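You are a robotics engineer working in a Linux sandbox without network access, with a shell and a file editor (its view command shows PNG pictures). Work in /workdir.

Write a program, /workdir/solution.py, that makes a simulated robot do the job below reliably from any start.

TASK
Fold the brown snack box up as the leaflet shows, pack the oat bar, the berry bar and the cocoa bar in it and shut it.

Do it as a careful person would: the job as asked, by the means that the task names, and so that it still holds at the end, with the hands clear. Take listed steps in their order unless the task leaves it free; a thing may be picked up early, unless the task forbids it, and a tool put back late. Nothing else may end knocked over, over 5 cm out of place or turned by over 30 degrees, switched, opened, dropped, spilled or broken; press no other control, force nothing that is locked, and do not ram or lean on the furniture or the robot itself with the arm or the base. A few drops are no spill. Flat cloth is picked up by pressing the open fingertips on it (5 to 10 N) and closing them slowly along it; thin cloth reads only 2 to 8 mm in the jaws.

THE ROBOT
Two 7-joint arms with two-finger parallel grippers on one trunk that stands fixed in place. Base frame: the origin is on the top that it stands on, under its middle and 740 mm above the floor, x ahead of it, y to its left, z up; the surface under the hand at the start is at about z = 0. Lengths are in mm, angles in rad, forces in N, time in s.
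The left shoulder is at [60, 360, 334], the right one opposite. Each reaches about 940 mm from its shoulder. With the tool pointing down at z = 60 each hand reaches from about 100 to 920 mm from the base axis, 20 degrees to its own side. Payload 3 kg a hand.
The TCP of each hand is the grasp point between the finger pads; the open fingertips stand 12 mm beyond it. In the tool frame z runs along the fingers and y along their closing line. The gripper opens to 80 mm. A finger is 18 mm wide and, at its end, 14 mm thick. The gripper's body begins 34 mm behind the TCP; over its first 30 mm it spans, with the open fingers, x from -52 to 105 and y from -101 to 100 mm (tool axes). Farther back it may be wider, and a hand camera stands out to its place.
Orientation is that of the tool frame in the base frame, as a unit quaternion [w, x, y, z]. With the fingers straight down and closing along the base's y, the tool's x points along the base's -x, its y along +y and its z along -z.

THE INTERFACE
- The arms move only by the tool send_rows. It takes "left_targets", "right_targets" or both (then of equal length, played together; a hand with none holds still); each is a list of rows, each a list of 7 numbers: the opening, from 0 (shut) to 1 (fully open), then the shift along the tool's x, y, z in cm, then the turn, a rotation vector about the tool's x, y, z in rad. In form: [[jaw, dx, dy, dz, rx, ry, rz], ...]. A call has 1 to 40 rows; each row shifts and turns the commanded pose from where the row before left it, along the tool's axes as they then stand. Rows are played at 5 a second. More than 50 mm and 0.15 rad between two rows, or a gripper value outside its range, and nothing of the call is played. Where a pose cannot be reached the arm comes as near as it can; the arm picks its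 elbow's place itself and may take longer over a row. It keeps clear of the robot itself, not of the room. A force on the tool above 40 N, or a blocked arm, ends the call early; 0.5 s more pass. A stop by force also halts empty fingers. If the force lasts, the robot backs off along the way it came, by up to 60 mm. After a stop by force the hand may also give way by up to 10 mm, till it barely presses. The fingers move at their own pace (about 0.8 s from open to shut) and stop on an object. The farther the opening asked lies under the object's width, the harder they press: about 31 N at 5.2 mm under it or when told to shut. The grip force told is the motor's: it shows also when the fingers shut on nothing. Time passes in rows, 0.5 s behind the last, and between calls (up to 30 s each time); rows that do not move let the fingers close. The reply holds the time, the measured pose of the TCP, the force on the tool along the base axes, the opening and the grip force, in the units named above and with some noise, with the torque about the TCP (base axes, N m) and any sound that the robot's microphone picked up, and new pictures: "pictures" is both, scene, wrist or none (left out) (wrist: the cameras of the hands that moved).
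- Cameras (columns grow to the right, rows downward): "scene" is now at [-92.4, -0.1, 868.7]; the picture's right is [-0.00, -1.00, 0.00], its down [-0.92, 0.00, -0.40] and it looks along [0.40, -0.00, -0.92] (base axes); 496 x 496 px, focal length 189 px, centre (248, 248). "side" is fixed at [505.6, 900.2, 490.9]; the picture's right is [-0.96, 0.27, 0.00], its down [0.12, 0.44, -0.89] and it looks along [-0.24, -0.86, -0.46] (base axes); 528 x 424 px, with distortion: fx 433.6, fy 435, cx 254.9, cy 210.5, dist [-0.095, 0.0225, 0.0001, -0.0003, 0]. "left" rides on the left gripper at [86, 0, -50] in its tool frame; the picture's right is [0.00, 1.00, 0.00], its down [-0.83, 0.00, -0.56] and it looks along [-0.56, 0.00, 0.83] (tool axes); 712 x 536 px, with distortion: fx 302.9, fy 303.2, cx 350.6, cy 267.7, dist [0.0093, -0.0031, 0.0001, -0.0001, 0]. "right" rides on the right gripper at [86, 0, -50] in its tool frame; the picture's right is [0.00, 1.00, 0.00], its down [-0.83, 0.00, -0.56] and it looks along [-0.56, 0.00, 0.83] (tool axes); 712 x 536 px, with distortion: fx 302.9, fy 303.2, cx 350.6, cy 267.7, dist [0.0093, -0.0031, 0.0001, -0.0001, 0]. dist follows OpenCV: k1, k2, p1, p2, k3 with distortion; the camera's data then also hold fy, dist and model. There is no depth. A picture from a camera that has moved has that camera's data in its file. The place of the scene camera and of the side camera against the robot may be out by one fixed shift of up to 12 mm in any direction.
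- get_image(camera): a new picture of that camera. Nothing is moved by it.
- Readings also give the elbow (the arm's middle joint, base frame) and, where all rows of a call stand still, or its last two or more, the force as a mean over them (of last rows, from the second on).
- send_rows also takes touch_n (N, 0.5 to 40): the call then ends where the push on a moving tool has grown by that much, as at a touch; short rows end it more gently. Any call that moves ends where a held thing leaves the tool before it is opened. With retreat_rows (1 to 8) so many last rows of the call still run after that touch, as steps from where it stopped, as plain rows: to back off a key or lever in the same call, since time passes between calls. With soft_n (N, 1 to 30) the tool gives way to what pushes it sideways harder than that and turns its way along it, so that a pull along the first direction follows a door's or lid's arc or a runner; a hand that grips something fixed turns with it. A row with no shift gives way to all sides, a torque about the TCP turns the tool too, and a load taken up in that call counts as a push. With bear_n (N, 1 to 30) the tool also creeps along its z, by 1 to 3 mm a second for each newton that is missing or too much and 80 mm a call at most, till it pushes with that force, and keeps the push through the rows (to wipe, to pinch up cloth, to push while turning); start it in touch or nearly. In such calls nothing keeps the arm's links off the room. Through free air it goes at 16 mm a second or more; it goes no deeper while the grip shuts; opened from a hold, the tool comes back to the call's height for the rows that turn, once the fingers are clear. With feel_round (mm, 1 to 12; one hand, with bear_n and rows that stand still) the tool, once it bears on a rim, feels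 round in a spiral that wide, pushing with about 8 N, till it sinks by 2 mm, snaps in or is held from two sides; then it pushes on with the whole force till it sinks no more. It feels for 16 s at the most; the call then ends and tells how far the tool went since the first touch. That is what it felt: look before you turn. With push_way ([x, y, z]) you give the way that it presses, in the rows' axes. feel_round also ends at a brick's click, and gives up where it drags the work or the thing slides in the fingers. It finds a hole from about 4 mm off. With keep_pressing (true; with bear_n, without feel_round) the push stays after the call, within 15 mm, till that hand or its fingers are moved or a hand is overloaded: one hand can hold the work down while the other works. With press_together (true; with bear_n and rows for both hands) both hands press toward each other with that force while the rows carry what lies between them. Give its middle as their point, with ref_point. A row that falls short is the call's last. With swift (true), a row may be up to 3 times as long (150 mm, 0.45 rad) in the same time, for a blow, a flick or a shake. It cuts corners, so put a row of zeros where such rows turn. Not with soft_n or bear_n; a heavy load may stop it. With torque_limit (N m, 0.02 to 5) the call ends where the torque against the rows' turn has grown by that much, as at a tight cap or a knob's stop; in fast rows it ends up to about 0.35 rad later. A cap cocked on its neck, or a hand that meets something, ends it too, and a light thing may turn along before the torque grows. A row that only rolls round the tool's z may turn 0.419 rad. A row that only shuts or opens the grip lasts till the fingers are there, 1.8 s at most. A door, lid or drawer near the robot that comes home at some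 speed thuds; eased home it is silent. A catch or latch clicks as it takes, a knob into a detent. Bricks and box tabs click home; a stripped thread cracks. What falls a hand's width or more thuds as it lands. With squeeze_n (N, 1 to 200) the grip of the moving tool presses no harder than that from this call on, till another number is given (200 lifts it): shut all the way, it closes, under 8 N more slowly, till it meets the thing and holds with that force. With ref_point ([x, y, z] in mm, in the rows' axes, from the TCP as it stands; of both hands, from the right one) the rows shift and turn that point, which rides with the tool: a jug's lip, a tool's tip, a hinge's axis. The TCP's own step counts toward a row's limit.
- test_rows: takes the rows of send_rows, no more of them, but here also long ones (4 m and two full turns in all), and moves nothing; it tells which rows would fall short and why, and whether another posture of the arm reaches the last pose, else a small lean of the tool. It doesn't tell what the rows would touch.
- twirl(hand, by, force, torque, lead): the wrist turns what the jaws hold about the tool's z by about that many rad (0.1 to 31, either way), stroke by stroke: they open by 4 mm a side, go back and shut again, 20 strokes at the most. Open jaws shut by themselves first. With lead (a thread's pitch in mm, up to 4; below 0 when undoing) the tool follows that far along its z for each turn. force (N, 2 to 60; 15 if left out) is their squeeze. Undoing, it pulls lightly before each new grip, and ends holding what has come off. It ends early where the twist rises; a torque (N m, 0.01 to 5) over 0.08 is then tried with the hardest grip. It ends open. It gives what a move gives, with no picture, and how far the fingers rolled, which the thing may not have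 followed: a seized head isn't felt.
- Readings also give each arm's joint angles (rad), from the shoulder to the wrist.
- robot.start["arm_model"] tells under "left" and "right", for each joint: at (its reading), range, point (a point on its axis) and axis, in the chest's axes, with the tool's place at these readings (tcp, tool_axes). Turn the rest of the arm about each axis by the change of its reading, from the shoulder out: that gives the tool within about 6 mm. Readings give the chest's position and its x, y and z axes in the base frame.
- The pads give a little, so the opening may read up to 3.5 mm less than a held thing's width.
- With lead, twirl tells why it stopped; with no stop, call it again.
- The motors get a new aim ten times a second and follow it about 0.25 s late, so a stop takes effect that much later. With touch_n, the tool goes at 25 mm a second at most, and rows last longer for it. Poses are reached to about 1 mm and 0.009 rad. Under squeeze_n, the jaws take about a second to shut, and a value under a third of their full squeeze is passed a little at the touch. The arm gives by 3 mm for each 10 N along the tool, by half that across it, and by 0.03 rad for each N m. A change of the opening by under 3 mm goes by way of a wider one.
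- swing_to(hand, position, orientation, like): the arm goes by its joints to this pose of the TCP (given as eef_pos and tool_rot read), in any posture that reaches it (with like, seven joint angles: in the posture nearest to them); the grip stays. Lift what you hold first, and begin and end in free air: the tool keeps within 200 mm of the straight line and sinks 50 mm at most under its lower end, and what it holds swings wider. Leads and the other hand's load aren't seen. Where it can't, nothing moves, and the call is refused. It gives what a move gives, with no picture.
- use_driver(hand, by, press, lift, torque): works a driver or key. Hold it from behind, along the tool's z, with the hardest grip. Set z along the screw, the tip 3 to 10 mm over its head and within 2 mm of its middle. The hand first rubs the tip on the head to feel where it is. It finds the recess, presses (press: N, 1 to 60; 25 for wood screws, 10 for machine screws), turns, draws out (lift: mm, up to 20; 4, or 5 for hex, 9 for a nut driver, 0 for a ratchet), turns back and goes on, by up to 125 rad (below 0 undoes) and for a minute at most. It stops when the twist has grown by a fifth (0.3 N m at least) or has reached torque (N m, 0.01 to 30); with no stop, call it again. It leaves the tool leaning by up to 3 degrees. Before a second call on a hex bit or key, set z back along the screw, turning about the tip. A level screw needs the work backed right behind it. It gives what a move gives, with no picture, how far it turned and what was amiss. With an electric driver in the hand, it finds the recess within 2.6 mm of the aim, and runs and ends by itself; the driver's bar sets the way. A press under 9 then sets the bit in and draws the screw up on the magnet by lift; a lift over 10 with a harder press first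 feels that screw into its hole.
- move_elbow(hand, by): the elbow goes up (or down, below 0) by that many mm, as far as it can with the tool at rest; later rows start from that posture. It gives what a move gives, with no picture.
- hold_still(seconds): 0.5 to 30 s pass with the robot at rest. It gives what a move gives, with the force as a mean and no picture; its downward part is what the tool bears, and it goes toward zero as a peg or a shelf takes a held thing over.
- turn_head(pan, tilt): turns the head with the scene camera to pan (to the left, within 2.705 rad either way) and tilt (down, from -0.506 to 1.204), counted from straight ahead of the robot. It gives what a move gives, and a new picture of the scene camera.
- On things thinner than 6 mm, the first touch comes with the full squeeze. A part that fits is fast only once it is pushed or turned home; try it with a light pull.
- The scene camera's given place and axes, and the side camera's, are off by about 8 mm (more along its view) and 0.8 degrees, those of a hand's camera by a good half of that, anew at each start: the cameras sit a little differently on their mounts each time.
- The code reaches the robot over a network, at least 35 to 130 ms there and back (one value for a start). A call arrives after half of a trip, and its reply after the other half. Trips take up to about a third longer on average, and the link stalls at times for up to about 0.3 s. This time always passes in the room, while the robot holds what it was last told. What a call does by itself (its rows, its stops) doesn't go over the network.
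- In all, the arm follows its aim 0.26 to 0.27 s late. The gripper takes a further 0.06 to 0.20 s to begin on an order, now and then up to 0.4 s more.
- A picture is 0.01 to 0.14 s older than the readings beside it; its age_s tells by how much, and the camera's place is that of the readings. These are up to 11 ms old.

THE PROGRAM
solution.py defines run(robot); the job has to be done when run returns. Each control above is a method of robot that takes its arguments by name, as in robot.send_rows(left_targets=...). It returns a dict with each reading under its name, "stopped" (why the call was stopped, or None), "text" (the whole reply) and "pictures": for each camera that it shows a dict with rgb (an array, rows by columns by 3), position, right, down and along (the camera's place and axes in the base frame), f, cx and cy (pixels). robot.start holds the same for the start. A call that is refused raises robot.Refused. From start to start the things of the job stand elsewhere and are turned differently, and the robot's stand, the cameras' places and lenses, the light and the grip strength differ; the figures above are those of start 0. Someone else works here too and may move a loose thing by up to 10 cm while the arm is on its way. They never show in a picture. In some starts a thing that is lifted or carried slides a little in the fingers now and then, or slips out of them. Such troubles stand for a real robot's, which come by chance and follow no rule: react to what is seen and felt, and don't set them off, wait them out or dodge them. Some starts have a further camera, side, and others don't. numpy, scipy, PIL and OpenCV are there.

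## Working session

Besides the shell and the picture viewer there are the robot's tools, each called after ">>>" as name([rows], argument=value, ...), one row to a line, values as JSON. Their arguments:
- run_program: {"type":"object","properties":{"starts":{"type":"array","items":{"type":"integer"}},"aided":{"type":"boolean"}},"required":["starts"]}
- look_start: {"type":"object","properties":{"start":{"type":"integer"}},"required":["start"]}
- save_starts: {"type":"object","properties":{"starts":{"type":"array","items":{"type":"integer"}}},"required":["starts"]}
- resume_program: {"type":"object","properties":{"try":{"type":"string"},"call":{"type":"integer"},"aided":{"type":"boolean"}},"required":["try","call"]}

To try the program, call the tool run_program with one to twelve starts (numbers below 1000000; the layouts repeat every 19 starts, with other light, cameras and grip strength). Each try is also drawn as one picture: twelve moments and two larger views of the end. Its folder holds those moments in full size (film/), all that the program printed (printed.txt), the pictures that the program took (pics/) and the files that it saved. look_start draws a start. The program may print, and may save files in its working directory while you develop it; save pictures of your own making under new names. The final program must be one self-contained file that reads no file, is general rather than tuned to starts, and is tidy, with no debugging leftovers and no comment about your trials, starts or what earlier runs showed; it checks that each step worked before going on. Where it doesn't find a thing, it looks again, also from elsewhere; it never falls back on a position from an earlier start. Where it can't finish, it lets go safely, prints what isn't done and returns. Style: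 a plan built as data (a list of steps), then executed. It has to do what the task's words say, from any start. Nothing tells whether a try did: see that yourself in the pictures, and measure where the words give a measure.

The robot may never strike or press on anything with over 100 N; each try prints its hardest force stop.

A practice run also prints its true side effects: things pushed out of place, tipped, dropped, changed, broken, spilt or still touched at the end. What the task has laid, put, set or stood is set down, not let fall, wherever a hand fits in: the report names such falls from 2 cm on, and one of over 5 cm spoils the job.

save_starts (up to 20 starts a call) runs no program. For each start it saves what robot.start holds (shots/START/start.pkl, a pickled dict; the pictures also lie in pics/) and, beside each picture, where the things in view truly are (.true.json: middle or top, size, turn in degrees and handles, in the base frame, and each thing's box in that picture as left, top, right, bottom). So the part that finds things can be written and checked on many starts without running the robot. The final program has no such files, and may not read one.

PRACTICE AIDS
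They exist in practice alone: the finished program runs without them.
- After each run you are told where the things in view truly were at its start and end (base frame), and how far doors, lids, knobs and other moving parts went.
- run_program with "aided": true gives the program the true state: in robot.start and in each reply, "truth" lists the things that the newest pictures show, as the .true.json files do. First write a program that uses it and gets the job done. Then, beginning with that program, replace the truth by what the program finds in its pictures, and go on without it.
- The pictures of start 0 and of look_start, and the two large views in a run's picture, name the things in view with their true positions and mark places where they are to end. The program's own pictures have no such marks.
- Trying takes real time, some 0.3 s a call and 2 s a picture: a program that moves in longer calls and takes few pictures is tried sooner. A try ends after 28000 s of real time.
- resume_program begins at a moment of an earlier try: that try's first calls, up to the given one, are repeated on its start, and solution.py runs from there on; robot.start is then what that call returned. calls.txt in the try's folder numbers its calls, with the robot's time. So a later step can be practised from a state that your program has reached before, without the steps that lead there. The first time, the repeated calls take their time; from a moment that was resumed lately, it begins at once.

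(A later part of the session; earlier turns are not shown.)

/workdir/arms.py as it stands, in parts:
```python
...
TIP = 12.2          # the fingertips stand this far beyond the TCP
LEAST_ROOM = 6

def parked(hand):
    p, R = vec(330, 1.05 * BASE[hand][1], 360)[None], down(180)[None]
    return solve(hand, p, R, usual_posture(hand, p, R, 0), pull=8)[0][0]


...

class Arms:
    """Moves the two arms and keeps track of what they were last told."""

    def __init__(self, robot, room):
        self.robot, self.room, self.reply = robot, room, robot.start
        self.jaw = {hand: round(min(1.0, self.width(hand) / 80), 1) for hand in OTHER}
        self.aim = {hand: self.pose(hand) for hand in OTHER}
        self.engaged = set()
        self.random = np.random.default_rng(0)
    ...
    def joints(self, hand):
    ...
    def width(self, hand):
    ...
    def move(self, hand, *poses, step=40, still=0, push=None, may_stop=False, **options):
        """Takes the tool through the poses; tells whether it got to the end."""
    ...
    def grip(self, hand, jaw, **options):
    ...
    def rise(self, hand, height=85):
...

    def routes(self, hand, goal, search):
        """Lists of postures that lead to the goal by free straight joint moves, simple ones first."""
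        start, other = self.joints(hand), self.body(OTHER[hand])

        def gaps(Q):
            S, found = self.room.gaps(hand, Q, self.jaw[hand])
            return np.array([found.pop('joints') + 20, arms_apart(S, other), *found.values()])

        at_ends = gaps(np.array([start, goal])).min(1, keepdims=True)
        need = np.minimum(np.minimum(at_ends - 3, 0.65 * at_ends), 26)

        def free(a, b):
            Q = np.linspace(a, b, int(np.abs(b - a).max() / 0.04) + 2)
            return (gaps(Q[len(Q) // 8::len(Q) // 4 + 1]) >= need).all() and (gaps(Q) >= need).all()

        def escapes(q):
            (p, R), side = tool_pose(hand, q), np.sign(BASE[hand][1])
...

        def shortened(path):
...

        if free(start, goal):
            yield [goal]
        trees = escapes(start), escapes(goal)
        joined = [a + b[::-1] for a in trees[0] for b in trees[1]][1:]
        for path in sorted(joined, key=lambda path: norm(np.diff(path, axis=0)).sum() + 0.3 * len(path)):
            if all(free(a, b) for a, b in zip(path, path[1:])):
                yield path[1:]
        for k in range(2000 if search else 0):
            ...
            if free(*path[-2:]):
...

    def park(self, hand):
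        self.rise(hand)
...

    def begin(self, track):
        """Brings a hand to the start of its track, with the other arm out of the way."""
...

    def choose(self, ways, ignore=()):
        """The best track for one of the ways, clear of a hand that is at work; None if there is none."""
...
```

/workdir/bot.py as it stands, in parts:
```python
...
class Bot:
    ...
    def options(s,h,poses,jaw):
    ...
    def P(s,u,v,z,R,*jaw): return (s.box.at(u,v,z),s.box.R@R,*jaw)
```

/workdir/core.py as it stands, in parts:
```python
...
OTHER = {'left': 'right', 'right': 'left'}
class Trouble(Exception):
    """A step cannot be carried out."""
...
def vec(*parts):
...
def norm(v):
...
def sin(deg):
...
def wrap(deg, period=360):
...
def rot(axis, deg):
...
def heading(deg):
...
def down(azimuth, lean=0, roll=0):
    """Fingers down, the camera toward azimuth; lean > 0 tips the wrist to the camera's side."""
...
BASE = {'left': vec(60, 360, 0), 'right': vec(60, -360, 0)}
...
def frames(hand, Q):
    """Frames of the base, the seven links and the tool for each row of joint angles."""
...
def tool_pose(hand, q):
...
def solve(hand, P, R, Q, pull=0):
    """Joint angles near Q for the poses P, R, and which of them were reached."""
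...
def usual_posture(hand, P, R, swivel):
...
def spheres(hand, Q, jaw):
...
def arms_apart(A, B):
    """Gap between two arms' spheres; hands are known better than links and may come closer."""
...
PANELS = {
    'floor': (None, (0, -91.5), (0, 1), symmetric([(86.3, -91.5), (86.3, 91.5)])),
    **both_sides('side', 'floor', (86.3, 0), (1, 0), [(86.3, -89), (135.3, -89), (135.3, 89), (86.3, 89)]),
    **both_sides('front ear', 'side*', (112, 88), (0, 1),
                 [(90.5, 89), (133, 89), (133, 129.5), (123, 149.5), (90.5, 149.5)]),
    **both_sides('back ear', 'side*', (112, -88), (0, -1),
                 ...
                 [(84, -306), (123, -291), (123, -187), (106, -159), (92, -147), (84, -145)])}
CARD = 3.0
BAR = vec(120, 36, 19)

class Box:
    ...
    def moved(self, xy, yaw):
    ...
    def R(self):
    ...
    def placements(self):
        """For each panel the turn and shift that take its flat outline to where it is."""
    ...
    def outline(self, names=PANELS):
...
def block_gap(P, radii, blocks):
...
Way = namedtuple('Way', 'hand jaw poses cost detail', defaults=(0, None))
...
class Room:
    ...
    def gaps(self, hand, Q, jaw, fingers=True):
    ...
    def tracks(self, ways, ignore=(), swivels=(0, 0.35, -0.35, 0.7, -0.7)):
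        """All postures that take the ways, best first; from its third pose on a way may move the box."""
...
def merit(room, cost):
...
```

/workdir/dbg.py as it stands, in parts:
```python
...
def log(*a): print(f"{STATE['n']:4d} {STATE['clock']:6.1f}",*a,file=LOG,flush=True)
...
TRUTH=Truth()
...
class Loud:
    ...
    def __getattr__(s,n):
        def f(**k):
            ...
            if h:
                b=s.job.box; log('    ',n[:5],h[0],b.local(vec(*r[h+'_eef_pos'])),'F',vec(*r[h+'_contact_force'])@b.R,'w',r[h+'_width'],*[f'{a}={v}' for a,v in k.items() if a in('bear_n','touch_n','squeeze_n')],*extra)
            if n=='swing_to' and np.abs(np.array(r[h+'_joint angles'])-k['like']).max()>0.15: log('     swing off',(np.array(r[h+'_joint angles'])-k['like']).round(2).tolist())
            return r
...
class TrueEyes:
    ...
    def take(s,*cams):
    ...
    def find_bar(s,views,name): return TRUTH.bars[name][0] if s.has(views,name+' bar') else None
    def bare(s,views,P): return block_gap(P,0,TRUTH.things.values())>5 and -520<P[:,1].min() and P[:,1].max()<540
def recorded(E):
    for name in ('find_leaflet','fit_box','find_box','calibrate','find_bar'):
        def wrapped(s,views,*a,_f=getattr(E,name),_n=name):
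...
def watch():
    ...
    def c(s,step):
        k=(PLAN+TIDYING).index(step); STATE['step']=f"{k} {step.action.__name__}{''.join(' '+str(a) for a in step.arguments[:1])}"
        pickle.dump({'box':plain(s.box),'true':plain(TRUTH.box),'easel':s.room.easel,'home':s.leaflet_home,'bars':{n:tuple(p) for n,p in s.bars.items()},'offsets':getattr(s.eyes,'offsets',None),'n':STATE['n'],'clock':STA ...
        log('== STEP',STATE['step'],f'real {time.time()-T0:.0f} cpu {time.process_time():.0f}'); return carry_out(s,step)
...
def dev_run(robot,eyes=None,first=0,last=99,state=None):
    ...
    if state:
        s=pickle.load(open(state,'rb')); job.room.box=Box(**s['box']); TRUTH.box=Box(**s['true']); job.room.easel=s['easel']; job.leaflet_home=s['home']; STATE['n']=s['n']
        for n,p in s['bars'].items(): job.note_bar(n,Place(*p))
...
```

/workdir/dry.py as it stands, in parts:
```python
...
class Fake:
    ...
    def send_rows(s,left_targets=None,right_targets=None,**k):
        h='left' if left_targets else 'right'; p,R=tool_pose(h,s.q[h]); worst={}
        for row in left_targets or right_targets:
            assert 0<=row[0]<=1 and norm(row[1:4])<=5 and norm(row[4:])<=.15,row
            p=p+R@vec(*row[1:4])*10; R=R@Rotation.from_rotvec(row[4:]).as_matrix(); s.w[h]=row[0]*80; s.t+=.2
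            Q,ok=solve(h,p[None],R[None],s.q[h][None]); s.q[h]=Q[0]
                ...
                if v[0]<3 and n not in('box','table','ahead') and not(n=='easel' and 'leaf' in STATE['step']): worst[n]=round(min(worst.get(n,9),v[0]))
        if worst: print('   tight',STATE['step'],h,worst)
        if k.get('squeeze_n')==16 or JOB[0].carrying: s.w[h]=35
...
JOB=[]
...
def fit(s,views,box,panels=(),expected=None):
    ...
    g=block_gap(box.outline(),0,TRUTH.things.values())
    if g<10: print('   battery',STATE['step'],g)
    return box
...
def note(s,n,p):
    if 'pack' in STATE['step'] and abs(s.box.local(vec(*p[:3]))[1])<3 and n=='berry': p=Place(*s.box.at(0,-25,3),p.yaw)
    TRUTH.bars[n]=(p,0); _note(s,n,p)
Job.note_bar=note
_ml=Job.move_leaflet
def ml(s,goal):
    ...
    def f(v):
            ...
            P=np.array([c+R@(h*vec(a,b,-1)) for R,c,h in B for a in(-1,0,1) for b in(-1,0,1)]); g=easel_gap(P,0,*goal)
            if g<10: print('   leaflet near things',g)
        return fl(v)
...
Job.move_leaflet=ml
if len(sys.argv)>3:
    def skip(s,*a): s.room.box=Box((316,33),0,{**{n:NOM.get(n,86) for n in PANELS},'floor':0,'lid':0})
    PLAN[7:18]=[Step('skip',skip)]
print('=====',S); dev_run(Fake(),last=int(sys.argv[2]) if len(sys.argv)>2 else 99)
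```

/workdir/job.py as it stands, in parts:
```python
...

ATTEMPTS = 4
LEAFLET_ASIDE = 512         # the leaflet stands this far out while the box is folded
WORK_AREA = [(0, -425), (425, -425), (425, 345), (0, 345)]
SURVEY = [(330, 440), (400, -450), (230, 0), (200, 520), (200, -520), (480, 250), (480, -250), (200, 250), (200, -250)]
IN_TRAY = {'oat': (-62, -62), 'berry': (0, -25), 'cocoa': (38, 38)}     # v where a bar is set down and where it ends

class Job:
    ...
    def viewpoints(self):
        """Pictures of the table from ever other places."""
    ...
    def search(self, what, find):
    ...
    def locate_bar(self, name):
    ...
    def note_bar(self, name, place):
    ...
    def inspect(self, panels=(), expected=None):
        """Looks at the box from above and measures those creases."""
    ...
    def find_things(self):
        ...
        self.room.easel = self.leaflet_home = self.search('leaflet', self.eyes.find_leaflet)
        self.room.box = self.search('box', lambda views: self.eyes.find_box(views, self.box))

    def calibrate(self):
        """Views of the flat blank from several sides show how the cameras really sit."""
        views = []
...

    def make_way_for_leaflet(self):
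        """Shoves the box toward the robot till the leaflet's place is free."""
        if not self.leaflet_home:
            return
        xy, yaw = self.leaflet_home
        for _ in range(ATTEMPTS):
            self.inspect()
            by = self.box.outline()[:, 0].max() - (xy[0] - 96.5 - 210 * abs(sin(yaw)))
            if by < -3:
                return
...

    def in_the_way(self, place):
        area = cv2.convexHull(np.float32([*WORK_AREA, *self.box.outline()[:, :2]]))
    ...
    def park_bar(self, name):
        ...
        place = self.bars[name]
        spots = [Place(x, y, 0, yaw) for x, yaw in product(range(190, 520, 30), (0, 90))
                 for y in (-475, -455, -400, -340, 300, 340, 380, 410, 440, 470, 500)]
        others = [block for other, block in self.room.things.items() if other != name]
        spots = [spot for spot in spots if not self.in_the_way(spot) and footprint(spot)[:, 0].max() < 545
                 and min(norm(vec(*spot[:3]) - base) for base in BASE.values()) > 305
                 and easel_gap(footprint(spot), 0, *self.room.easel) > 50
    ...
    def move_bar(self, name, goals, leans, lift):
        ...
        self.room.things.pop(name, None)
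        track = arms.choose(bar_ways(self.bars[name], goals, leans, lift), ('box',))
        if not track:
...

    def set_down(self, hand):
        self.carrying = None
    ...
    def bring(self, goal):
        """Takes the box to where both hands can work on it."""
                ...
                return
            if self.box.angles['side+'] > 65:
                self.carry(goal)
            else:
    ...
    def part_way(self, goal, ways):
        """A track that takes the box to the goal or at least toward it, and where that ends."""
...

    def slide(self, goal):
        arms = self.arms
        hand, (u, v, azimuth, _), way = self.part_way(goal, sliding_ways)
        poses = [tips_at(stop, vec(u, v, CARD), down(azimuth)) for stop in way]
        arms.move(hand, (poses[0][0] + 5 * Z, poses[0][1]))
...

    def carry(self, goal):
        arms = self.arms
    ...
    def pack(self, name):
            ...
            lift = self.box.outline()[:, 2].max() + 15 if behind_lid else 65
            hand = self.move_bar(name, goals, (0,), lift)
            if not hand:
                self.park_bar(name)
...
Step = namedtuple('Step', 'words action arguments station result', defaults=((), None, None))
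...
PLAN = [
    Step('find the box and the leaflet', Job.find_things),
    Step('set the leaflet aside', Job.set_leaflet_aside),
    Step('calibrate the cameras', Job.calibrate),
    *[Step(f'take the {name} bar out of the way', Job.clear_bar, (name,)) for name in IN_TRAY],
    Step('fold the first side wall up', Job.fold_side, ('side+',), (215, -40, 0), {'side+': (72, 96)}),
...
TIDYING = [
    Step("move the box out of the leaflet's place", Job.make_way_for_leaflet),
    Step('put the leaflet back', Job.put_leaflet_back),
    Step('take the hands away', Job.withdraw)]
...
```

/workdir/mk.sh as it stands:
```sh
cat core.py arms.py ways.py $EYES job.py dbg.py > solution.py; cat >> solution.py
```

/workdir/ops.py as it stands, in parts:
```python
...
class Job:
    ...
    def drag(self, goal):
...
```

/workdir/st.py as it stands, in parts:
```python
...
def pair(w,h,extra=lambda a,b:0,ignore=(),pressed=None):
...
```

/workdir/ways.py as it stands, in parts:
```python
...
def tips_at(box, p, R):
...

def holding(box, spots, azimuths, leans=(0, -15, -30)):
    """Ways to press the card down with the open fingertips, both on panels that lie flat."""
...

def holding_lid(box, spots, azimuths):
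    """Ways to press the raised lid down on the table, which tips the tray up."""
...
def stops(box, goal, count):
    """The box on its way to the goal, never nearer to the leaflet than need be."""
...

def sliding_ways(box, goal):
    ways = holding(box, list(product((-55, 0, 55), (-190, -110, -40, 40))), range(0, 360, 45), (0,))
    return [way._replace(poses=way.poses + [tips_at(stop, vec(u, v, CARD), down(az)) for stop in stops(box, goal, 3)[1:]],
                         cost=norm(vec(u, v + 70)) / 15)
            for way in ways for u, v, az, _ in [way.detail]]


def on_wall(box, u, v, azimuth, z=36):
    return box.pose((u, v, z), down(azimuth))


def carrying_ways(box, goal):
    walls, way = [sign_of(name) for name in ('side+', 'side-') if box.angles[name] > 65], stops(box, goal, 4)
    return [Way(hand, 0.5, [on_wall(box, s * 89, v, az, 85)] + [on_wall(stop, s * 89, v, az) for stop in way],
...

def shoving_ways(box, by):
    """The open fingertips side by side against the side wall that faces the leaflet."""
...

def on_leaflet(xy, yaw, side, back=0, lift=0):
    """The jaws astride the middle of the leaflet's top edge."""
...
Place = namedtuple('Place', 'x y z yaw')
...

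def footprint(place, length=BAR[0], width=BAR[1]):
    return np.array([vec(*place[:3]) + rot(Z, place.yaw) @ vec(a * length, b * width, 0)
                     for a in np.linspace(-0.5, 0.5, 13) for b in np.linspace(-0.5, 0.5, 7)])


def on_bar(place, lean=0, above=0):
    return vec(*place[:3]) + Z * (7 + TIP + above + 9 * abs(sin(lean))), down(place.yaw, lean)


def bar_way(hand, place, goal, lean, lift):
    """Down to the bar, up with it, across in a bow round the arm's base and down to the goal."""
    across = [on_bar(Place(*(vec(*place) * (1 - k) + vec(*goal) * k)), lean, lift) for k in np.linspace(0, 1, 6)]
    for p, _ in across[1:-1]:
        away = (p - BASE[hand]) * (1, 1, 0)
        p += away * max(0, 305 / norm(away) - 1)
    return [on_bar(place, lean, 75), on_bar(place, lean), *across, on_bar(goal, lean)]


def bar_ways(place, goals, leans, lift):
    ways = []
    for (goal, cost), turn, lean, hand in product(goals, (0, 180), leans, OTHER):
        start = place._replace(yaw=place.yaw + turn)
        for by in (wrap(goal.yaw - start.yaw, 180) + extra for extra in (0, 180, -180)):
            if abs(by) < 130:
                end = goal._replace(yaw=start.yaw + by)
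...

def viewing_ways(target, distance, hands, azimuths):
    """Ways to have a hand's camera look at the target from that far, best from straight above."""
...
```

```bash
cd /workdir && python3 - <<'E'
s=open('ways.py').read()
a=s.index('def sliding_ways'); b=s.index('def on_wall')
s=s[:a]+'''def sliding_ways(box, goal):
    """The open fingertips pressed on the flat blank, or on the finished front wall."""
    if box.angles['inner'] > 45:
        spots = [(0, 89, WALL, az) for az in (90, -90)]
    else:
        spots = [(u, v, CARD, az) for u, v, az in product((-55, 0, 55), (-190, -110, -40, 40), range(0, 360, 45))
                 if lies_flat(box, u, v, az)]
    return [Way(hand, 1.0, [tips_at(box, vec(u, v, z + 67), down(az))]
                + [tips_at(stop, vec(u, v, z), down(az)) for stop in stops(box, goal, 3)],
                norm(vec(u, v + 70)) / 15, (u, v, z, az)) for (u, v, z, az), hand in product(spots, OTHER)]


'''+s[b:]
a=s.index('def shoving_ways'); b=s.index('def on_leaflet'); s=s[:a]+s[b:]
a=s.index('def holding('); b=s.index('def holding_lid')
s=s[:a]+'''def lies_flat(box, u, v, azimuth):
    """Whether there is flat card under both open fingertips."""
    flat = [np.float32(PANELS[name][3]) for name, (R, _) in box.placements().items() if R[2, 2] > 0.995]
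    tips = [vec(u, v, 0) + a * heading(azimuth) + b * heading(azimuth + 90) for a in (-15, 15) for b in (-62, 62)]
    return all(any(cv2.pointPolygonTest(outline, tuple(tip[:2]), False) >= 0 for outline in flat) for tip in tips)


def holding(box, spots, azimuths, leans=(0, -15, -30)):
    """Ways to press the card down with the open fingertips."""
    return [Way(hand, 1.0, [tips_at(box, vec(u, v, z), down(az, lean)) for z in (70, CARD)], abs(lean) / 10, (u, v, az, lean))
            for (u, v), az in product(spots, azimuths) if lies_flat(box, u, v, az) for lean, hand in product(leans, OTHER)]


'''+s[b:]
s=s.replace("305 / norm(away)","325 / norm(away)")
open('ways.py','w').write(s)
s=open('core.py').read()
s=s.replace("CARD = 3.0\n","CARD, WALL = 3.0, 50.5\n")
open('core.py','w').write(s)
s=open('job.py').read()
a=s.index('    def make_way_for_leaflet'); b=s.index('    def in_the_way')
s=s[:a]+'''    def make_way_for_leaflet(self):
        """Draws the box toward the robot till the leaflet's place is free."""
        if self.leaflet_home:
            xy, yaw = self.leaflet_home
            over = self.box.outline()[:, 0].max() - (xy[0] - 96.5 - 210 * abs(sin(yaw)))
            if over > -4:
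                self.bring(self.box.moved((max(150, self.box.xy[0] - over - 16), self.box.xy[1]), 0))

'''+s[b:]
s=s.replace("""            if self.box.angles['side+'] > 65:
                self.carry(goal)""","""            if self.box.angles['side+'] > 65 and self.box.angles['lid'] < 75:
                self.carry(goal)""")
s=s.replace("""        hand, (u, v, azimuth, _), way = self.part_way(goal, sliding_ways)
        poses = [tips_at(stop, vec(u, v, CARD), down(azimuth)) for stop in way]""","""        hand, (*spot, azimuth), way = self.part_way(goal, sliding_ways)
        poses = [tips_at(stop, vec(*spot), down(azimuth)) for stop in way]""")
s=s.replace("""        spots = [Place(x, y, 0, yaw) for x, yaw in product(range(190, 520, 30), (0, 90))
                 for y in (-475, -455, -400, -340, 300, 340, 380, 410, 440, 470, 500)]""","""        spots = [Place(x, y, 0, yaw) for x, y, yaw in product(range(190, 530, 30), range(-680, 640, 30), (0, 90))]""")
s=s.replace("for base in BASE.values()) > 305","for base in BASE.values()) > 325")
s=s.replace("lift), ('box',))","lift), ('box', 'ahead'))")
s=s.replace("""        self.room.box = self.search('box', lambda views: self.eyes.find_box(views, self.box))

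    def calibrate""","""        self.room.box = self.search('box', lambda views: self.eyes.find_box(views, self.box))
        self.room.wall = self.eyes.find_wall(next(self.viewpoints())) or self.room.wall

    def calibrate""")
open('job.py','w').write(s)
s=open('dbg.py').read()
s=s.replace("""    def bare(s,views,P): return block_gap(P,0,TRUTH.things.values())>5 and -520<P[:,1].min() and P[:,1].max()<540""","""    def find_wall(s,views): return TRUTH.things['battery pack'][1][1]-975
    def bare(s,views,P): w=s.find_wall(views); return block_gap(P,0,TRUTH.things.values())>5 and w+25<P[:,1].min() and P[:,1].max()<w+1285""")
s=s.replace("'calibrate','find_bar')","'calibrate','find_bar','find_wall')")
s=s.replace("'home':s.leaflet_home,","'home':s.leaflet_home,'wall':s.room.wall,'things':TRUTH.things,").replace("STATE['n']=s['n']","STATE['n']=s['n']; job.room.wall=s['wall']; TRUTH.things=s['things']")
open('dbg.py','w').write(s)
s=open('job.py').read()
s=s.replace("ATTEMPTS = 4","ATTEMPTS = 4")
open('job.py','w').write(s)
s=open('dry.py').read()
s=s.replace("if len(sys.argv)>3:\n","if len(sys.argv)>3:\n    ATTEMPTS=2; SURVEY=SURVEY[:1]\n")
open('dry.py','w').write(s)
E
cat > dryall.sh <<'E'
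export OMP_NUM_THREADS=1 OPENBLAS_NUM_THREADS=1; echo "$@" | tr ' ' '\n' | xargs -P2 -I{} sh -c 'python3 dry.py {} 99 skip > /tmp/dry_{}.txt 2>&1'; for i in "$@"; do cut -c1-110 /tmp/dry_$i.txt | grep -v "^end\|find_things right {'wall"; grep "^end" /tmp/dry_$i.txt | cut -c1-40; done
E
time sh dryall.sh $(seq 0 18)
```

```text
Still running in the background as job /tmp/bash_jobs.1000/0eddcb61f5a5 (pid 7951).
```

```bash
cd /workdir; for i in $(seq 0 18); do cut -c1-110 /tmp/dry_$i.txt | grep -v "^end\|find_things right {'wall"; grep "^end" /tmp/dry_$i.txt | cut -c1-40; done
```

```text
===== 0
   leaflet near things -28.834446663585908
end 142 247 s; real 35 cpu 35 (223.8,33.
===== 1
   ! 73 8 pack oat: the oat bar is hard to reach
   leaflet near things -59.36785238694026
end 159 284 s; real 61 cpu 60 (179.4,33.
===== 2
   ! 35 5 clear_bar cocoa: no free place for the cocoa bar
   ! 37 5 clear_bar cocoa: no free place for the cocoa bar
FAILED 5 take the cocoa bar out of the way no free place for the cocoa bar
end 37 60 s; real 109 cpu 106 (191.0,-16
===== 3
   ! 87 9 pack berry: the berry bar is hard to reach
   leaflet near things 2.5978671145445595
end 158 273 s; real 52 cpu 52 (243.1,33.
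===== 4
end 124 218 s; real 35 cpu 35 (288.4,33.
===== 5
   ! 118 10 pack cocoa: the cocoa bar is hard to reach
   tight 10 pack cocoa right {'easel': -8}
   leaflet near things 5.171735391184458
end 170 285 s; real 76 cpu 74 (268.7,33.
===== 6
   battery 8 pack oat 9.258435669758292
   battery 9 pack berry 9.258435669758292
   battery 10 pack cocoa 9.258435669758292
   battery 11 shut 9.258435669758292
   battery 11 shut 9.258435669758292
   battery 11 shut 9.258435669758292
   battery 12 make_way_for_leaflet 9.258435669758292
   leaflet near things -20.94634521892837
end 155 278 s; real 56 cpu 54 (154.5,33.
===== 7
   leaflet near things -51.95463263356039
end 158 284 s; real 60 cpu 59 (182.4,33.
===== 8
   ! 76 9 pack berry: the berry bar is hard to reach
   leaflet near things -51.417820951099586
end 148 257 s; real 39 cpu 39 (203.4,33.
===== 9
   tight 4 clear_bar berry right {'easel': -6}
   ! 88 9 pack berry: the berry bar is hard to reach
   ! 104 9 pack berry: the berry bar is hard to reach
FAILED 9 pack the berry bar the berry bar is hard to reach
end 107 182 s; real 63 cpu 64 (316.0,33.
===== 10
   ! 101 9 pack berry: the berry bar is hard to reach
   leaflet near things -13.075384938363396
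end 172 295 s; real 84 cpu 83 (228.5,33.
===== 11
   ! 87 9 pack berry: the berry bar is hard to reach
   leaflet near things -3.0886924451429216
end 159 277 s; real 52 cpu 53 (237.2,33.
===== 12
   tight 10 pack cocoa right {'easel': -16}
end 141 244 s; real 35 cpu 36 (266.8,33.
===== 13
   ! 72 8 pack oat: the oat bar is hard to reach
   leaflet near things -67.21578716075723
end 157 267 s; real 49 cpu 50 (150.0,33.
===== 14
   ! 65 8 pack oat: no free place for the oat bar
   ! 68 8 pack oat: no free place for the oat bar
FAILED 8 pack the oat bar no free place for the oat bar
end 69 134 s; real 70 cpu 70 (316.0,33.0
===== 15
   leaflet near things -41.695960389995314
end 159 277 s; real 59 cpu 59 (211.1,33.
===== 16
   ! 25 3 clear_bar oat: no free place for the oat bar
   ! 27 3 clear_bar oat: no free place for the oat bar
FAILED 3 take the oat bar out of the way no free place for the oat bar
end 27 54 s; real 46 cpu 45 (43.0,179.0,
===== 17
end 156 262 s; real 73 cpu 71 (280.4,33.
===== 18
   ! 100 10 pack cocoa: no free place for the cocoa bar
   ! 103 10 pack cocoa: no free place for the cocoa bar
FAILED 10 pack the cocoa bar no free place for the cocoa bar
end 104 174 s; real 140 cpu 138 (316.0,3
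```

```bash
cd /workdir && python3 - <<'E'
s=open('ways.py').read()
a=s.index('def footprint'); b=s.index('def viewing_ways')
s=s[:a]+'''def footprint(place, length=BAR[0], width=BAR[1]):
    grid = np.array(list(product(np.linspace(-0.5, 0.5, 13), np.linspace(-0.5, 0.5, 7), (0,))))
    return vec(*place[:3]) + grid * (length, width, 0) @ rot(Z, place.yaw).T


def on_bar(place, lean=0, above=0):
    return vec(*place[:3]) + Z * (7 + TIP + above + 6 * abs(sin(lean))), down(place.yaw, lean)


def bar_ways(places, leans, hands, lift):
    """The jaws across a bar that lies, or is to lie, at one of the places; these come with their costs."""
    return [Way(hand, 0.65, [on_bar(turned, lean, above) for above in (max(lift, 70), 0, lift)], cost + abs(lean) / 4, (turned, lean))
            for (place, cost), turn, lean, hand in product(places, (0, 180), leans, hands)
            for turned in [place._replace(yaw=place.yaw + turn)]]


def dragging_ways(place, by):
    """The half open fingertips pressed on a bar's top, the hand lying along it."""
    top = vec(*place[:3]) + Z * (BAR[2] + TIP)
    return [Way(hand, 0.5, [(p, down(place.yaw + turn)) for p in (top + 65 * Z, top, top + by)])
            for turn, hand in product((90, -90), OTHER)]


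'''+s[b:]
open('ways.py','w').write(s)

s=open('arms.py').read()
a=s.index('def parked'); b=s.index('class Arms')
s=s[:a]+'''def parked(hand, position, azimuth):
    p, R = vec(*position)[None], down(azimuth)[None]
    return solve(hand, p, R, usual_posture(hand, p, R, 0), pull=8)[0][0]


PARKED = {'left': parked('left', (280, 530, 380), 160), 'right': parked('right', (330, -378, 370), 180)}


'''+s[b:]
s=s.replace('''    def park(self, hand):''','''    def glide(self, hand, goal):
        """Like a swing, but slowly, never sinking, and ending where a held thing is lost."""
        route = next(self.routes(hand, goal, True), None)
        if route is None:
            raise Trouble(f'no free way for the {hand} arm')
        route, floor = [self.joints(hand)] + route, min(self.aim[hand][0][2], tool_pose(hand, goal)[0][2])
        poses = [tool_pose(hand, q) for a, b in zip(route, route[1:])
                 for q in np.linspace(a, b, int(np.abs(b - a).max() / 0.08) + 2)[1:]]
        self.move(hand, *[(np.maximum(p, (-999, -999, floor)), R) for p, R in poses])

    def park(self, hand):''')
a=s.index('    def choose')
s=s[:a]+'''    def options(self, ways, ignore=()):
        """The tracks for these ways that leave room for the other arm, best first."""
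        found = []
        for track in self.room.tracks([w for w in ways if w.hand not in self.engaged], ignore):
            other = OTHER[track.way.hand]
            body = self.body(other) if other in self.engaged else spheres(other, PARKED[other][None], 1)[0]
            found.append(track._replace(room=min(track.room, arms_apart(track.spheres, body).min())))
        return sorted((t for t in found if t.room >= LEAST_ROOM), key=lambda t: -merit(t.room, t.cost))

    def choose(self, ways, ignore=()):
        return next(iter(self.options(ways, ignore)), None)
'''
open('arms.py','w').write(s)

s=open('job.py').read()
a=s.index('    def in_the_way'); b=s.index('    def set_down')
s=s[:a]+'''    def work_area(self):
        return cv2.convexHull(np.float32([*WORK_AREA, *self.box.outline()[:, :2]]))

    def clear_bar(self, name):
        for other in IN_TRAY:
            self.locate_bar(other)
        if reaches_into(self.bars[name], self.work_area()):
            self.park_bar(name)
            self.locate_bar(name)
            if reaches_into(self.bars[name], self.work_area()):
                raise Trouble(f'the {name} bar is still in the way')

    def park_bar(self, name):
        """Lays a bar on a bare piece of table beside the work, where a hand gets at it easily."""
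        place, area = self.bars[name], self.work_area()
        self.room.things.pop(name, None)
        picks = self.arms.options(bar_ways([(place, 0)], (0, 18, -18, 36, -36), OTHER, 45), BAR_IGNORES)
        if not picks:
            return self.drag_bar(name)
        spots = [Place(x, y, 0, yaw) for x, y, yaw in product(range(190, 510, 30), range(-680, 640, 30), (0, 90))]
        spots = [(spot, norm(vec(*spot[:2]) - place[:2]) / 25) for spot in spots if not reaches_into(spot, area, 15)
                 and block_gap(footprint(spot), 0, self.room.things.values()) > 35]
        for views in self.viewpoints():
            bare = [(spot, cost) for spot, cost in spots if self.eyes.bare(views, footprint(spot, 150, 96))]
            handy = {t.way.detail[0]._replace(yaw=t.way.detail[0].yaw % 180): t.way.cost
                     for t in self.arms.options(bar_ways(bare, (0,), OTHER, 65), BAR_IGNORES) if t.room > 16}
            if self.move_bar(name, picks, list(handy.items()), 45):
                return
        raise Trouble(f'no free place for the {name} bar')

    def drag_bar(self, name):
        """Draws a bar away from the leaflet, where a hand cannot get astride it."""
        place = self.bars[name]
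        track = self.arms.choose(dragging_ways(place, vec(-15, 45 * np.sign(place.y - self.room.easel[0][1]), 0)), BAR_IGNORES)
        if not track:
            raise Trouble(f'the {name} bar is out of reach')
        hand = self.arms.begin(track)
        by = vec(*self.confirm_bar(hand, name, place)[:3]) - place[:3]
        self.drag(hand, [(p + by, R) for p, R in track.way.poses[1:]], 5)

    def confirm_bar(self, hand, name, place):
        seen = self.eyes.find_bar(self.eyes.take(hand), name)
        if seen is None or norm(vec(*seen[:2]) - place[:2]) > 30 or abs(wrap(seen.yaw - place.yaw, 180)) > 20:
            raise Trouble(f'the {name} bar is not where it was')
        return seen._replace(yaw=place.yaw + wrap(seen.yaw - place.yaw, 180))

    def move_bar(self, name, picks, goals, lift):
        """Picks a bar up and sets it down at one of the goals; returns the hand, or None if none can."""
        arms, tried = self.arms, {}
        for pick in picks:
            hand, (start, lean) = pick.way.hand, pick.way.detail
            if (hand, lean) not in tried:
                tried[hand, lean] = arms.options(bar_ways(goals, (lean,), (hand,), lift), BAR_IGNORES)
            if tried[hand, lean]:
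                put = max(tried[hand, lean], key=lambda t: merit(t.room, t.cost + 4 * norm(t.Q[-1] - pick.Q[-1])))
                break
        else:
            return None
        arms.park(OTHER[hand])
        arms.begin(pick)
        start, goal = self.confirm_bar(hand, name, start), put.way.detail[0]
        arms.move(hand, on_bar(start, lean, 40))
        arms.move(hand, on_bar(start, lean), touch_n=4)
        arms.grip(hand, 0.0, squeeze_n=16)
        self.carrying = hand
        for motion in (lambda: arms.move(hand, on_bar(start, lean, lift), step=20), lambda: arms.glide(hand, put.Q[-1]),
                       lambda: arms.move(hand, on_bar(goal, lean, 24), step=20)):
            if arms.width(hand) < 12:
                raise Trouble(f'the {name} bar is not in the fingers')
            motion()
        arms.move(hand, on_bar(goal, lean, -1), touch_n=3, may_stop=True)
        self.set_down(hand)
        self.note_bar(name, goal)
        return hand

'''+s[b:]
a=s.index('    def slide'); b=s.index('    def carry(')
s=s[:a]+'''    def drag(self, hand, poses, force):
        """Presses the fingertips on a thing and slides it over the table."""
        arms = self.arms
        arms.move(hand, (poses[0][0] + 5 * Z, poses[0][1]))
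        arms.move(hand, still=8, bear_n=force, push=-Z)
        sunk = Z * (arms.aim[hand][0] - poses[0][0])[2]
        arms.move(hand, *[(p + sunk, R) for p, R in poses[1:]], step=8, bear_n=force, push=-Z, may_stop=True)
        arms.rise(hand, poses[0][0][2] + 70)

    def slide(self, goal):
        hand, (*spot, azimuth), way = self.part_way(goal, sliding_ways)
        self.drag(hand, [tips_at(stop, vec(*spot), down(azimuth)) for stop in way], 10)
        self.room.box = way[-1]
        self.inspect()

'''+s[b:]
s=s.replace("""            hand = self.move_bar(name, goals, (0,), lift)
""","""            self.room.things.pop(name)
            picks = arms.options(bar_ways([(self.bars[name], 0)], (0,), OTHER, lift), BAR_IGNORES)
            hand = self.move_bar(name, picks, goals, lift)
""")
s=s.replace("IN_TRAY = {","BAR_IGNORES = ('box', 'ahead')\nIN_TRAY = {")
s=s.replace("ATTEMPTS = 4","ATTEMPTS = 5")
open('job.py','w').write(s)
s=open('ways.py').read()
s=s.replace('''def on_bar(''','''def reaches_into(place, area, margin=8):
    corners = footprint(place, *(BAR[:2] + 2 * margin))[[0, 6, 90, 84], :2]
    return cv2.intersectConvexConvex(area, np.float32(corners))[0] > 0


def on_bar(''')
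open('ways.py','w').write(s)
s=open('dry.py').read()
s=s.replace("ATTEMPTS=2","ATTEMPTS=3").replace("if g<10: print('   leaflet","if g<10 and 'aside' in STATE['step']: print('   leaflet").replace("if g<10: print('   battery","if g<5: print('   battery")
s=s.replace("_ml=Job.move_leaflet","""_db=Job.drag_bar
def db(s,n): _db(s,n); p=TRUTH.bars[n][0]; TRUTH.bars[n]=(p._replace(x=p.x-15,y=p.y+45*np.sign(p.y-s.room.easel[0][1])),0); print('   dragged',n)
Job.drag_bar=db
_ml=Job.move_leaflet""")
s=s.replace("    PLAN[7:18]=[Step('skip',skip)]","    PLAN[6:18]=[Step('skip',skip)]; del PLAN[-1]; TIDYING[:]=[]")
open('dry.py','w').write(s)
E
time sh dryall.sh 2 9 14 16 18 5 12 1
```

```text
===== 2
   dragged cocoa
end 88 148 s; real 17 cpu 14 (316.0,33.0
===== 9
end 83 145 s; real 14 cpu 13 (316.0,33.0
===== 14
end 96 157 s; real 18 cpu 16 (316.0,33.0
===== 16
   tight 3 clear_bar oat right {'wall': -33}
   tight 3 clear_bar oat right {'wall': -35}
end 98 177 s; real 34 cpu 32 (316.0,33.0
===== 18
   dragged cocoa
   ! 78 9 pack cocoa: the cocoa bar is hard to reach
end 94 172 s; real 19 cpu 19 (316.0,33.0
===== 5
end 94 162 s; real 26 cpu 24 (316.0,33.0
===== 12
end 80 135 s; real 15 cpu 14 (316.0,33.0
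===== 1
   ! 49 7 pack oat: the oat bar is hard to reach
end 98 161 s; real 17 cpu 16 (316.0,33.0
real	1m30.409s
user	2m24.664s
sys	0m4.153s
```

```bash
cd /workdir && grep -A22 "STEP 3" /tmp/dry16/log.txt | cut -c1-140; sh dryall.sh 0 3 4 6 7 8 10 11 13 15 17; grep -h "begin.*\[.*,.*,.*,.*,.*\]" /tmp/dry{0,3,4,6,7,8,10,11,13,15,17}/log.txt | awk '$4<18' | cut -c1-100
```

```text
  24   49.5 == STEP 3 clear_bar oat real 2 cpu 2
  24   49.5    find_bar [0, 0, 0] oat [280. 367.   0.  89.] 0.0s
  24   49.5    find_bar [0, 0, 0] berry [ 332.  580.    0. -128.] 0.0s
  24   49.5    find_bar [0, 0, 0] cocoa [ 455. -291.    0. -162.] 0.0s
  24   49.5    find_wall [0, 0, 0]  -555.0 0.0s
  24   49.5    find_wall [0, 0, 0]  -555.0 0.0s
  24   49.5    find_wall [0, 0, 0]  -555.0 0.0s
  24   49.5    find_wall [0, 0, 0]  -555.0 0.0s
  24   49.5    find_wall [0, 0, 0]  -555.0 0.0s
  24   49.5    find_wall [0, 0, 0]  -555.0 0.0s
  24   49.5    find_wall [0, 0, 0]  -555.0 0.0s
  24   49.5    find_wall [0, 0, 0]  -555.0 0.0s
  24   49.5    find_wall [0, 0, 0]  -555.0 0.0s
  24   49.5    find_wall [0, 0, 0]  -555.0 0.0s
  24   49.5    find_wall [0, 0, 0]  -555.0 0.0s
  24   49.5    find_wall [0, 0, 0]  -555.0 0.0s
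  24   49.5    find_wall [0, 0, 0]  -555.0 0.0s
  24   49.5    find_wall [0, 0, 0]  -555.0 0.0s
  24   49.5    find_wall [0, 0, 0]  -555.0 0.0s
  24   49.5    find_wall [0, 0, 0]  -555.0 0.0s
  24   49.5    find_wall [0, 0, 0]  -555.0 0.0s
  24   49.5    find_wall [0, 0, 0]  -555.0 0.0s
  24   49.5    find_wall [0, 0, 0]  -555.0 0.0s
===== 0
end 80 138 s; real 10 cpu 10 (316.0,33.0
===== 3
   ! 61 8 pack berry: the berry bar is hard to reach
end 96 151 s; real 15 cpu 14 (316.0,33.0
===== 4
end 72 126 s; real 11 cpu 11 (316.0,33.0
===== 6
   tight 4 clear_bar berry right {'easel': -5}
   tight 4 clear_bar berry right {'easel': -5}
end 95 167 s; real 18 cpu 17 (316.0,33.0
===== 7
end 95 173 s; real 21 cpu 19 (316.0,33.0
===== 8
   ! 51 8 pack berry: the berry bar is hard to reach
end 87 150 s; real 16 cpu 15 (316.0,33.0
===== 10
   ! 74 8 pack berry: the berry bar is hard to reach
end 109 177 s; real 26 cpu 23 (316.0,33.
===== 11
   ! 61 8 pack berry: the berry bar is hard to reach
end 97 153 s; real 20 cpu 19 (316.0,33.0
===== 13
   ! 47 7 pack oat: the oat bar is hard to reach
end 96 161 s; real 22 cpu 21 (316.0,33.0
===== 15
end 97 169 s; real 19 cpu 20 (316.0,33.0
===== 17
end 98 160 s; real 19 cpu 20 (316.0,33.0
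  64  105.0    begin 17 l[370,460,0,180,0] jo17
  24   47.4    begin 13 r[255,363,0,72,-36]
```

```bash
cd /workdir && sed -i "s/w=s.find_wall(views); return/w=TRUTH.things['battery pack'][1][1]-975; return/" dbg.py && grep -v find_wall /tmp/dry16/log.txt | grep -A18 "STEP 3" | cut -c1-140 | tail -15;  grep -v find_wall /tmp/dry6/log.txt | grep -A18 "STEP 4" | cut -c1-140 | tail -15
```

```text
  24   49.5    begin 17 r[280,367,0,89,-36] jo17
  25   50.3      send_ r [ 460.2 -425.2  370. ] F [0. 0. 0.] w 52.0
  26   54.8      swing r [158.4 257.7  92.7] F [0. 0. 0.] w 52.0
  26   54.8    find_bar [0] oat [280. 367.   0.  89.] 0.0s
  27   55.6      send_ r [158.4 257.7  62.7] F [0. 0. 0.] w 52.0
  28   56.4      send_ r [158.4 257.7  22.7] F [0. 0. 0.] w 52.0 touch_n=4
  29   57.2      send_ r [158.4 257.7  22.7] F [0. 0. 0.] w 35 squeeze_n=16
  30   58.4      send_ r [158.4 257.5  67.7] F [0. 0. 0.] w 35
  31   67.0      send_ r [ 607.3 -293.   496.7] F [0. 0. 0.] w 35
  32   70.4      send_ r [ 621.5 -400.8   67.8] F [0. 0. 0.] w 35
  33   71.4      send_ r [ 621.3 -400.9   46.6] F [0. 0. 0.] w 35
  34   72.2      send_ r [ 621.3 -400.9   21.6] F [0. 0. 0.] w 35 touch_n=3
  35   73.0      send_ r [ 621.3 -400.9   21.6] F [0. 0. 0.] w 47.0 squeeze_n=200
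  36   74.0      send_ r [ 621.3 -400.9   84.9] F [0. 0. 0.] w 47.0
  37   76.3      swing r [ 460.2 -425.2  370. ] F [0. 0. 0.] w 47.0
  35   61.1    begin 39 r[320,275,0,-8,0]
  36   61.9      send_ r [ 197.1 -191.2  370. ] F [0. 0. 0.] w 52.0
  37   64.6      swing r [232.7 460.9  89.2] F [0. 0. 0.] w 52.0
  37   64.6    find_bar [0] berry [320. 275.   0.  -8.] 0.0s
  38   65.4      send_ r [232.7 460.9  59.2] F [0. 0. 0.] w 52.0
  39   66.2      send_ r [232.7 460.9  19.2] F [0. 0. 0.] w 52.0 touch_n=4
  40   67.0      send_ r [232.7 460.9  19.2] F [0. 0. 0.] w 35 squeeze_n=16
  41   68.2      send_ r [232.6 460.7  64.2] F [0. 0. 0.] w 35
  42   76.8      send_ r [ 492.4 -258.4  320.9] F [0. 0. 0.] w 35
  43   80.4      send_ r [ 344.  -384.1   64.2] F [0. 0. 0.] w 35
  44   81.4      send_ r [ 343.8 -384.    43.1] F [0. 0. 0.] w 35
  45   82.2      send_ r [ 343.8 -384.    18.1] F [0. 0. 0.] w 35 touch_n=3
  46   83.0      send_ r [ 343.8 -384.    18.1] F [0. 0. 0.] w 47.0 squeeze_n=200
  47   84.0      send_ r [ 343.8 -384.    84.9] F [0. 0. 0.] w 47.0
  48   85.1      swing r [ 343.8 -383.9  144.9] F [0. 0. 0.] w 47.0
```

```bash
cd /workdir && python3 - <<'E'
s=open('arms.py').read()
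s=s.replace("def routes(self, hand, goal, search):","def routes(self, hand, goal, search, vias=()):")
s=s.replace("""            yield [goal]
""","""            yield [goal]
        for via in vias:
            path = [start, *via, goal]
            if all(free(a, b) for a, b in zip(path, path[1:])):
                yield shortened(path)
""")
a=s.index('    def glide'); b=s.index('    def park(')
s=s[:a]+'''    def glide(self, hand, goal):
        """Like a swing, but slow and low, through the lane between the robot and the leaflet."""
        Q = np.linspace(self.joints(hand), goal, 8)
        F = frames(hand, Q)[:, 8]
        line, vias = np.linspace(F[0, :3, 3], F[-1, :3, 3], 8), []
        for up, x in product((0, 50), (300, 250, 340)):
            lane = np.maximum(x, 60 + np.sqrt(np.maximum(0, (x + 25) ** 2 - (line[:, 1] - BASE[hand][1]) ** 2)))
            via, reached = solve(hand, np.c_[lane, line[:, 1], line[:, 2] + up], F[:, :3, :3], Q)
            vias += [via[reached], via[1:-1][reached[1:-1]]]
        route = next(self.routes(hand, goal, True, vias), None)
        if route is None:
            raise Trouble(f'no free way for the {hand} arm')
        poses = [tool_pose(hand, q) for a, b in zip([Q[0]] + route, route)
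                 for q in np.linspace(a, b, int(np.abs(b - a).max() / 0.08) + 2)[1:]]
        self.move(hand, *[(np.maximum(p, (-999, -999, line[:, 2].min())), R) for p, R in poses])

'''+s[b:]
open('arms.py','w').write(s)
s=open('dry.py').read()
s=s.replace("        if worst: print","        if JOB[0].carrying and top>130+110*('pack cocoa' in STATE['step']): print('   high',STATE['step'],round(top))\n        if worst: print").replace("worst={}","worst={}; top=0").replace("s.w[h]=row[0]*80;","s.w[h]=row[0]*80; top=max(top,p[2]);")
open('dry.py','w').write(s)
E
sh dryall.sh $(seq 0 18) | grep -v "^end\|hard to"
```

```text
===== 0
   high 7 pack oat 194
   high 7 pack oat 199
   high 7 pack oat 178
===== 1
   high 7 pack oat 136
   high 8 pack berry 137
===== 2
   dragged cocoa
   high 7 pack oat 194
   high 7 pack oat 202
   high 7 pack oat 178
===== 3
===== 4
===== 5
   high 8 pack berry 194
   high 8 pack berry 203
   high 8 pack berry 178
===== 6
   high 4 clear_bar berry 321
   high 4 clear_bar berry 324
   tight 4 clear_bar berry right {'easel': -5}
   tight 4 clear_bar berry right {'easel': -5}
   high 8 pack berry 194
   high 8 pack berry 201
   high 8 pack berry 178
===== 7
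   high 3 clear_bar oat 324
   high 3 clear_bar oat 200
   high 7 pack oat 194
   high 7 pack oat 199
   high 7 pack oat 178
   high 8 pack berry 194
   high 8 pack berry 205
   high 8 pack berry 178
===== 8
   high 8 pack berry 497
   high 8 pack berry 332
   high 8 pack berry 194
   high 8 pack berry 203
   high 8 pack berry 178
===== 9
   high 4 clear_bar berry 429
   high 4 clear_bar berry 369
   high 8 pack berry 194
   high 8 pack berry 200
   high 8 pack berry 178
===== 10
   high 7 pack oat 194
   high 7 pack oat 198
   high 7 pack oat 178
===== 11
===== 12
   high 7 pack oat 194
   high 7 pack oat 197
   high 7 pack oat 178
===== 13
   high 8 pack berry 194
   high 8 pack berry 204
   high 8 pack berry 178
===== 14
   high 7 pack oat 194
   high 7 pack oat 197
   high 7 pack oat 178
===== 15
   high 5 clear_bar cocoa 524
   high 5 clear_bar cocoa 585
   high 7 pack oat 194
   high 7 pack oat 197
   high 7 pack oat 178
===== 16
   tight 3 clear_bar oat right {'joints': 0}
   tight 3 clear_bar oat right {'joints': 0}
   high 7 pack oat 194
   high 7 pack oat 200
   high 7 pack oat 178
===== 17
   high 3 clear_bar oat 326
   high 3 clear_bar oat 326
   high 7 pack oat 194
   high 7 pack oat 200
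   high 7 pack oat 178
===== 18
   high 3 clear_bar oat 333
   high 3 clear_bar oat 327
   high 7 pack oat 194
   high 7 pack oat 204
   high 7 pack oat 178
   high 8 pack berry 194
   high 8 pack berry 200
   high 8 pack berry 178
   dragged cocoa
```

```bash
cd /workdir && python3 - <<'E'
s=open('arms.py').read()
s=s.replace("def routes(self, hand, goal, search, vias=()):","def routes(self, hand, goal, search, vias=(), margin=26):").replace("0.65 * at_ends), 26)","0.65 * at_ends), margin)").replace("self.routes(hand, goal, True, vias)","self.routes(hand, goal, True, vias, 12)")
open('arms.py','w').write(s)
s=open('job.py').read()
a=s.index("        arms, tried = self.arms, {}"); b=s.index("        arms.park(OTHER[hand])\n        arms.begin(pick)")
s=s[:a]+'''        arms = self.arms
        puts = {(hand, lean): arms.options(bar_ways(goals, (lean,), (hand,), lift), BAR_IGNORES)[:40]
                for hand, lean in {(pick.way.hand, pick.way.detail[1]) for pick in picks}}
        pairs = [(merit(min(pick.room, put.room), pick.cost + put.cost + 4 * norm(put.Q[-1] - pick.Q[-1])), pick, put)
                 for pick in picks for put in puts[pick.way.hand, pick.way.detail[1]]]
        if not pairs:
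            return None
        _, pick, put = max(pairs, key=lambda pair: pair[0])
        hand, (start, lean) = pick.way.hand, pick.way.detail
'''+s[b:]
s=s.replace("if t.room > 16}","if t.room > 12}")
open('job.py','w').write(s)
s=open('dry.py').read()
s=s.replace("top>130+110*('pack cocoa' in STATE['step'])","top>225").replace("    TRUTH.bars[n]=(p,0);","    if norm(vec(*p[:2])-TRUTH.bars[n][0][:2])>5 and p.z==0: print('   park',n,np.round(TRUTH.bars[n][0]),np.round(p))\n    TRUTH.bars[n]=(p,0);")
open('dry.py','w').write(s)
E
sh dryall.sh $(seq 0 18) | grep -v "^end\|hard to"
```

```text
===== 0
   park oat [277. 389.   0. 148.] [340 520   0 180]
===== 1
   park cocoa [ 271. -205.    0.   15.] [ 460 -260    0   90]
   park oat [264. 520.   0. 140.] [280 610   0 270]
===== 2
   park oat [339. 349.   0. -95.] [370 430   0 180]
   dragged cocoa
===== 3
   park oat [401. 259.   0. -98.] [400 460   0 270]
   park berry [ 277.  475.    0. -148.] [340 520   0 180]
===== 4
   park berry [ 327.  366.    0. -175.] [370 430   0 180]
===== 5
   park oat [ 311. -134.    0. -123.] [460 340   0  90]
   park berry [ 266.  200.    0. -150.] [ 430 -530    0  180]
===== 6
   park oat [157. 238.   0. -24.] [460 280   0 270]
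   tight 4 clear_bar berry right {'easel': -12}
   tight 4 clear_bar berry right {'easel': -12}
   park berry [320. 275.   0.  -8.] [ 490 -560    0  270]
===== 7
   park oat [234. 219.   0. -88.] [460 340   0 270]
   high 4 clear_bar berry 326
   high 4 clear_bar berry 294
   park berry [334. 353.   0. 170.] [ 490 -440    0  270]
===== 8
   park berry [302. 453.   0. 119.] [370 430   0  90]
===== 9
   park berry [221. 282.   0.  43.] [ 460 -500    0  270]
===== 10
   park oat [255. 363.   0.  72.] [370 430   0 270]
   park cocoa [ 477. -320.    0.  -60.] [ 490 -320    0  270]
   park berry [217. 560.   0.  34.] [280 610   0 180]
===== 11
   park berry [324. 508.   0. -12.] [340 520   0 180]
===== 12
   park oat [ 337.  218.    0. -174.] [370 430   0 270]
===== 13
   park berry [344. 257.   0. 106.] [490 400   0  90]
   park oat [361. 394.   0. 178.] [370 430   0 180]
===== 14
   park oat [236. 418.   0.  35.] [ 460 -260    0   90]
   park cocoa [ 337. -258.    0. -166.] [ 460 -440    0  270]
===== 15
   park oat [273. 382.   0. 169.] [340 520   0 270]
   park cocoa [ 313. -249.    0.   32.] [ 460 -290    0   90]
===== 16
   tight 3 clear_bar oat right {'wall': -80}
   tight 3 clear_bar oat right {'wall': -86}
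   tight 3 clear_bar oat right {'wall': -91}
   tight 3 clear_bar oat right {'wall': -91}
   tight 3 clear_bar oat right {'wall': -84}
   park oat [280. 367.   0.  89.] [ 490 -410    0  270]
   park cocoa [ 455. -291.    0. -162.] [490 580   0  90]
===== 17
   park oat [ 363.  330.    0. -176.] [400 400   0 180]
   park cocoa [ 325. -330.    3.  108.] [ 400 -530    0   90]
===== 18
   park oat [322. 287.   0. -15.] [460 340   0 270]
   park berry [ 162.  143.    0. -146.] [ 430 -590    0   90]
   dragged cocoa
```

```bash
cd /workdir && python3 - <<'E'
s=open('dbg.py').read()
s=s.replace("""            if n=='swing_to' and""","""                q={x:vec(*r[x+'_joint angles'])[None] for x in OTHER}; P,g=s.job.room.gaps(h,q[h],r[h+'_width']/80,False); g['apart']=arms_apart(P,spheres(OTHER[h],q[OTHER[h]],r[OTHER[h]+'_width']/80)[0])
                g={a:round(v[0]) for a,v in g.items() if v[0]<6 and a in('joints','mast','itself','wall','easel','apart') and not(a=='easel' and 'leaf' in STATE['step'])}
                if g: log('     TIGHT',g,q[h][0].round(2).tolist())
            if n=='swing_to' and""")
open('dbg.py','w').write(s)
E
sh mk.sh <<'E'
def run(robot): dev_run(robot)
E
```

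```text
(no output)
```

>>> run_program(starts=[2,16,17], aided=true)

```text
start 2: the simulator could not run this start; take another

start 16: the simulator could not run this start; take another

start 17: the simulator could not run this start; take another
```

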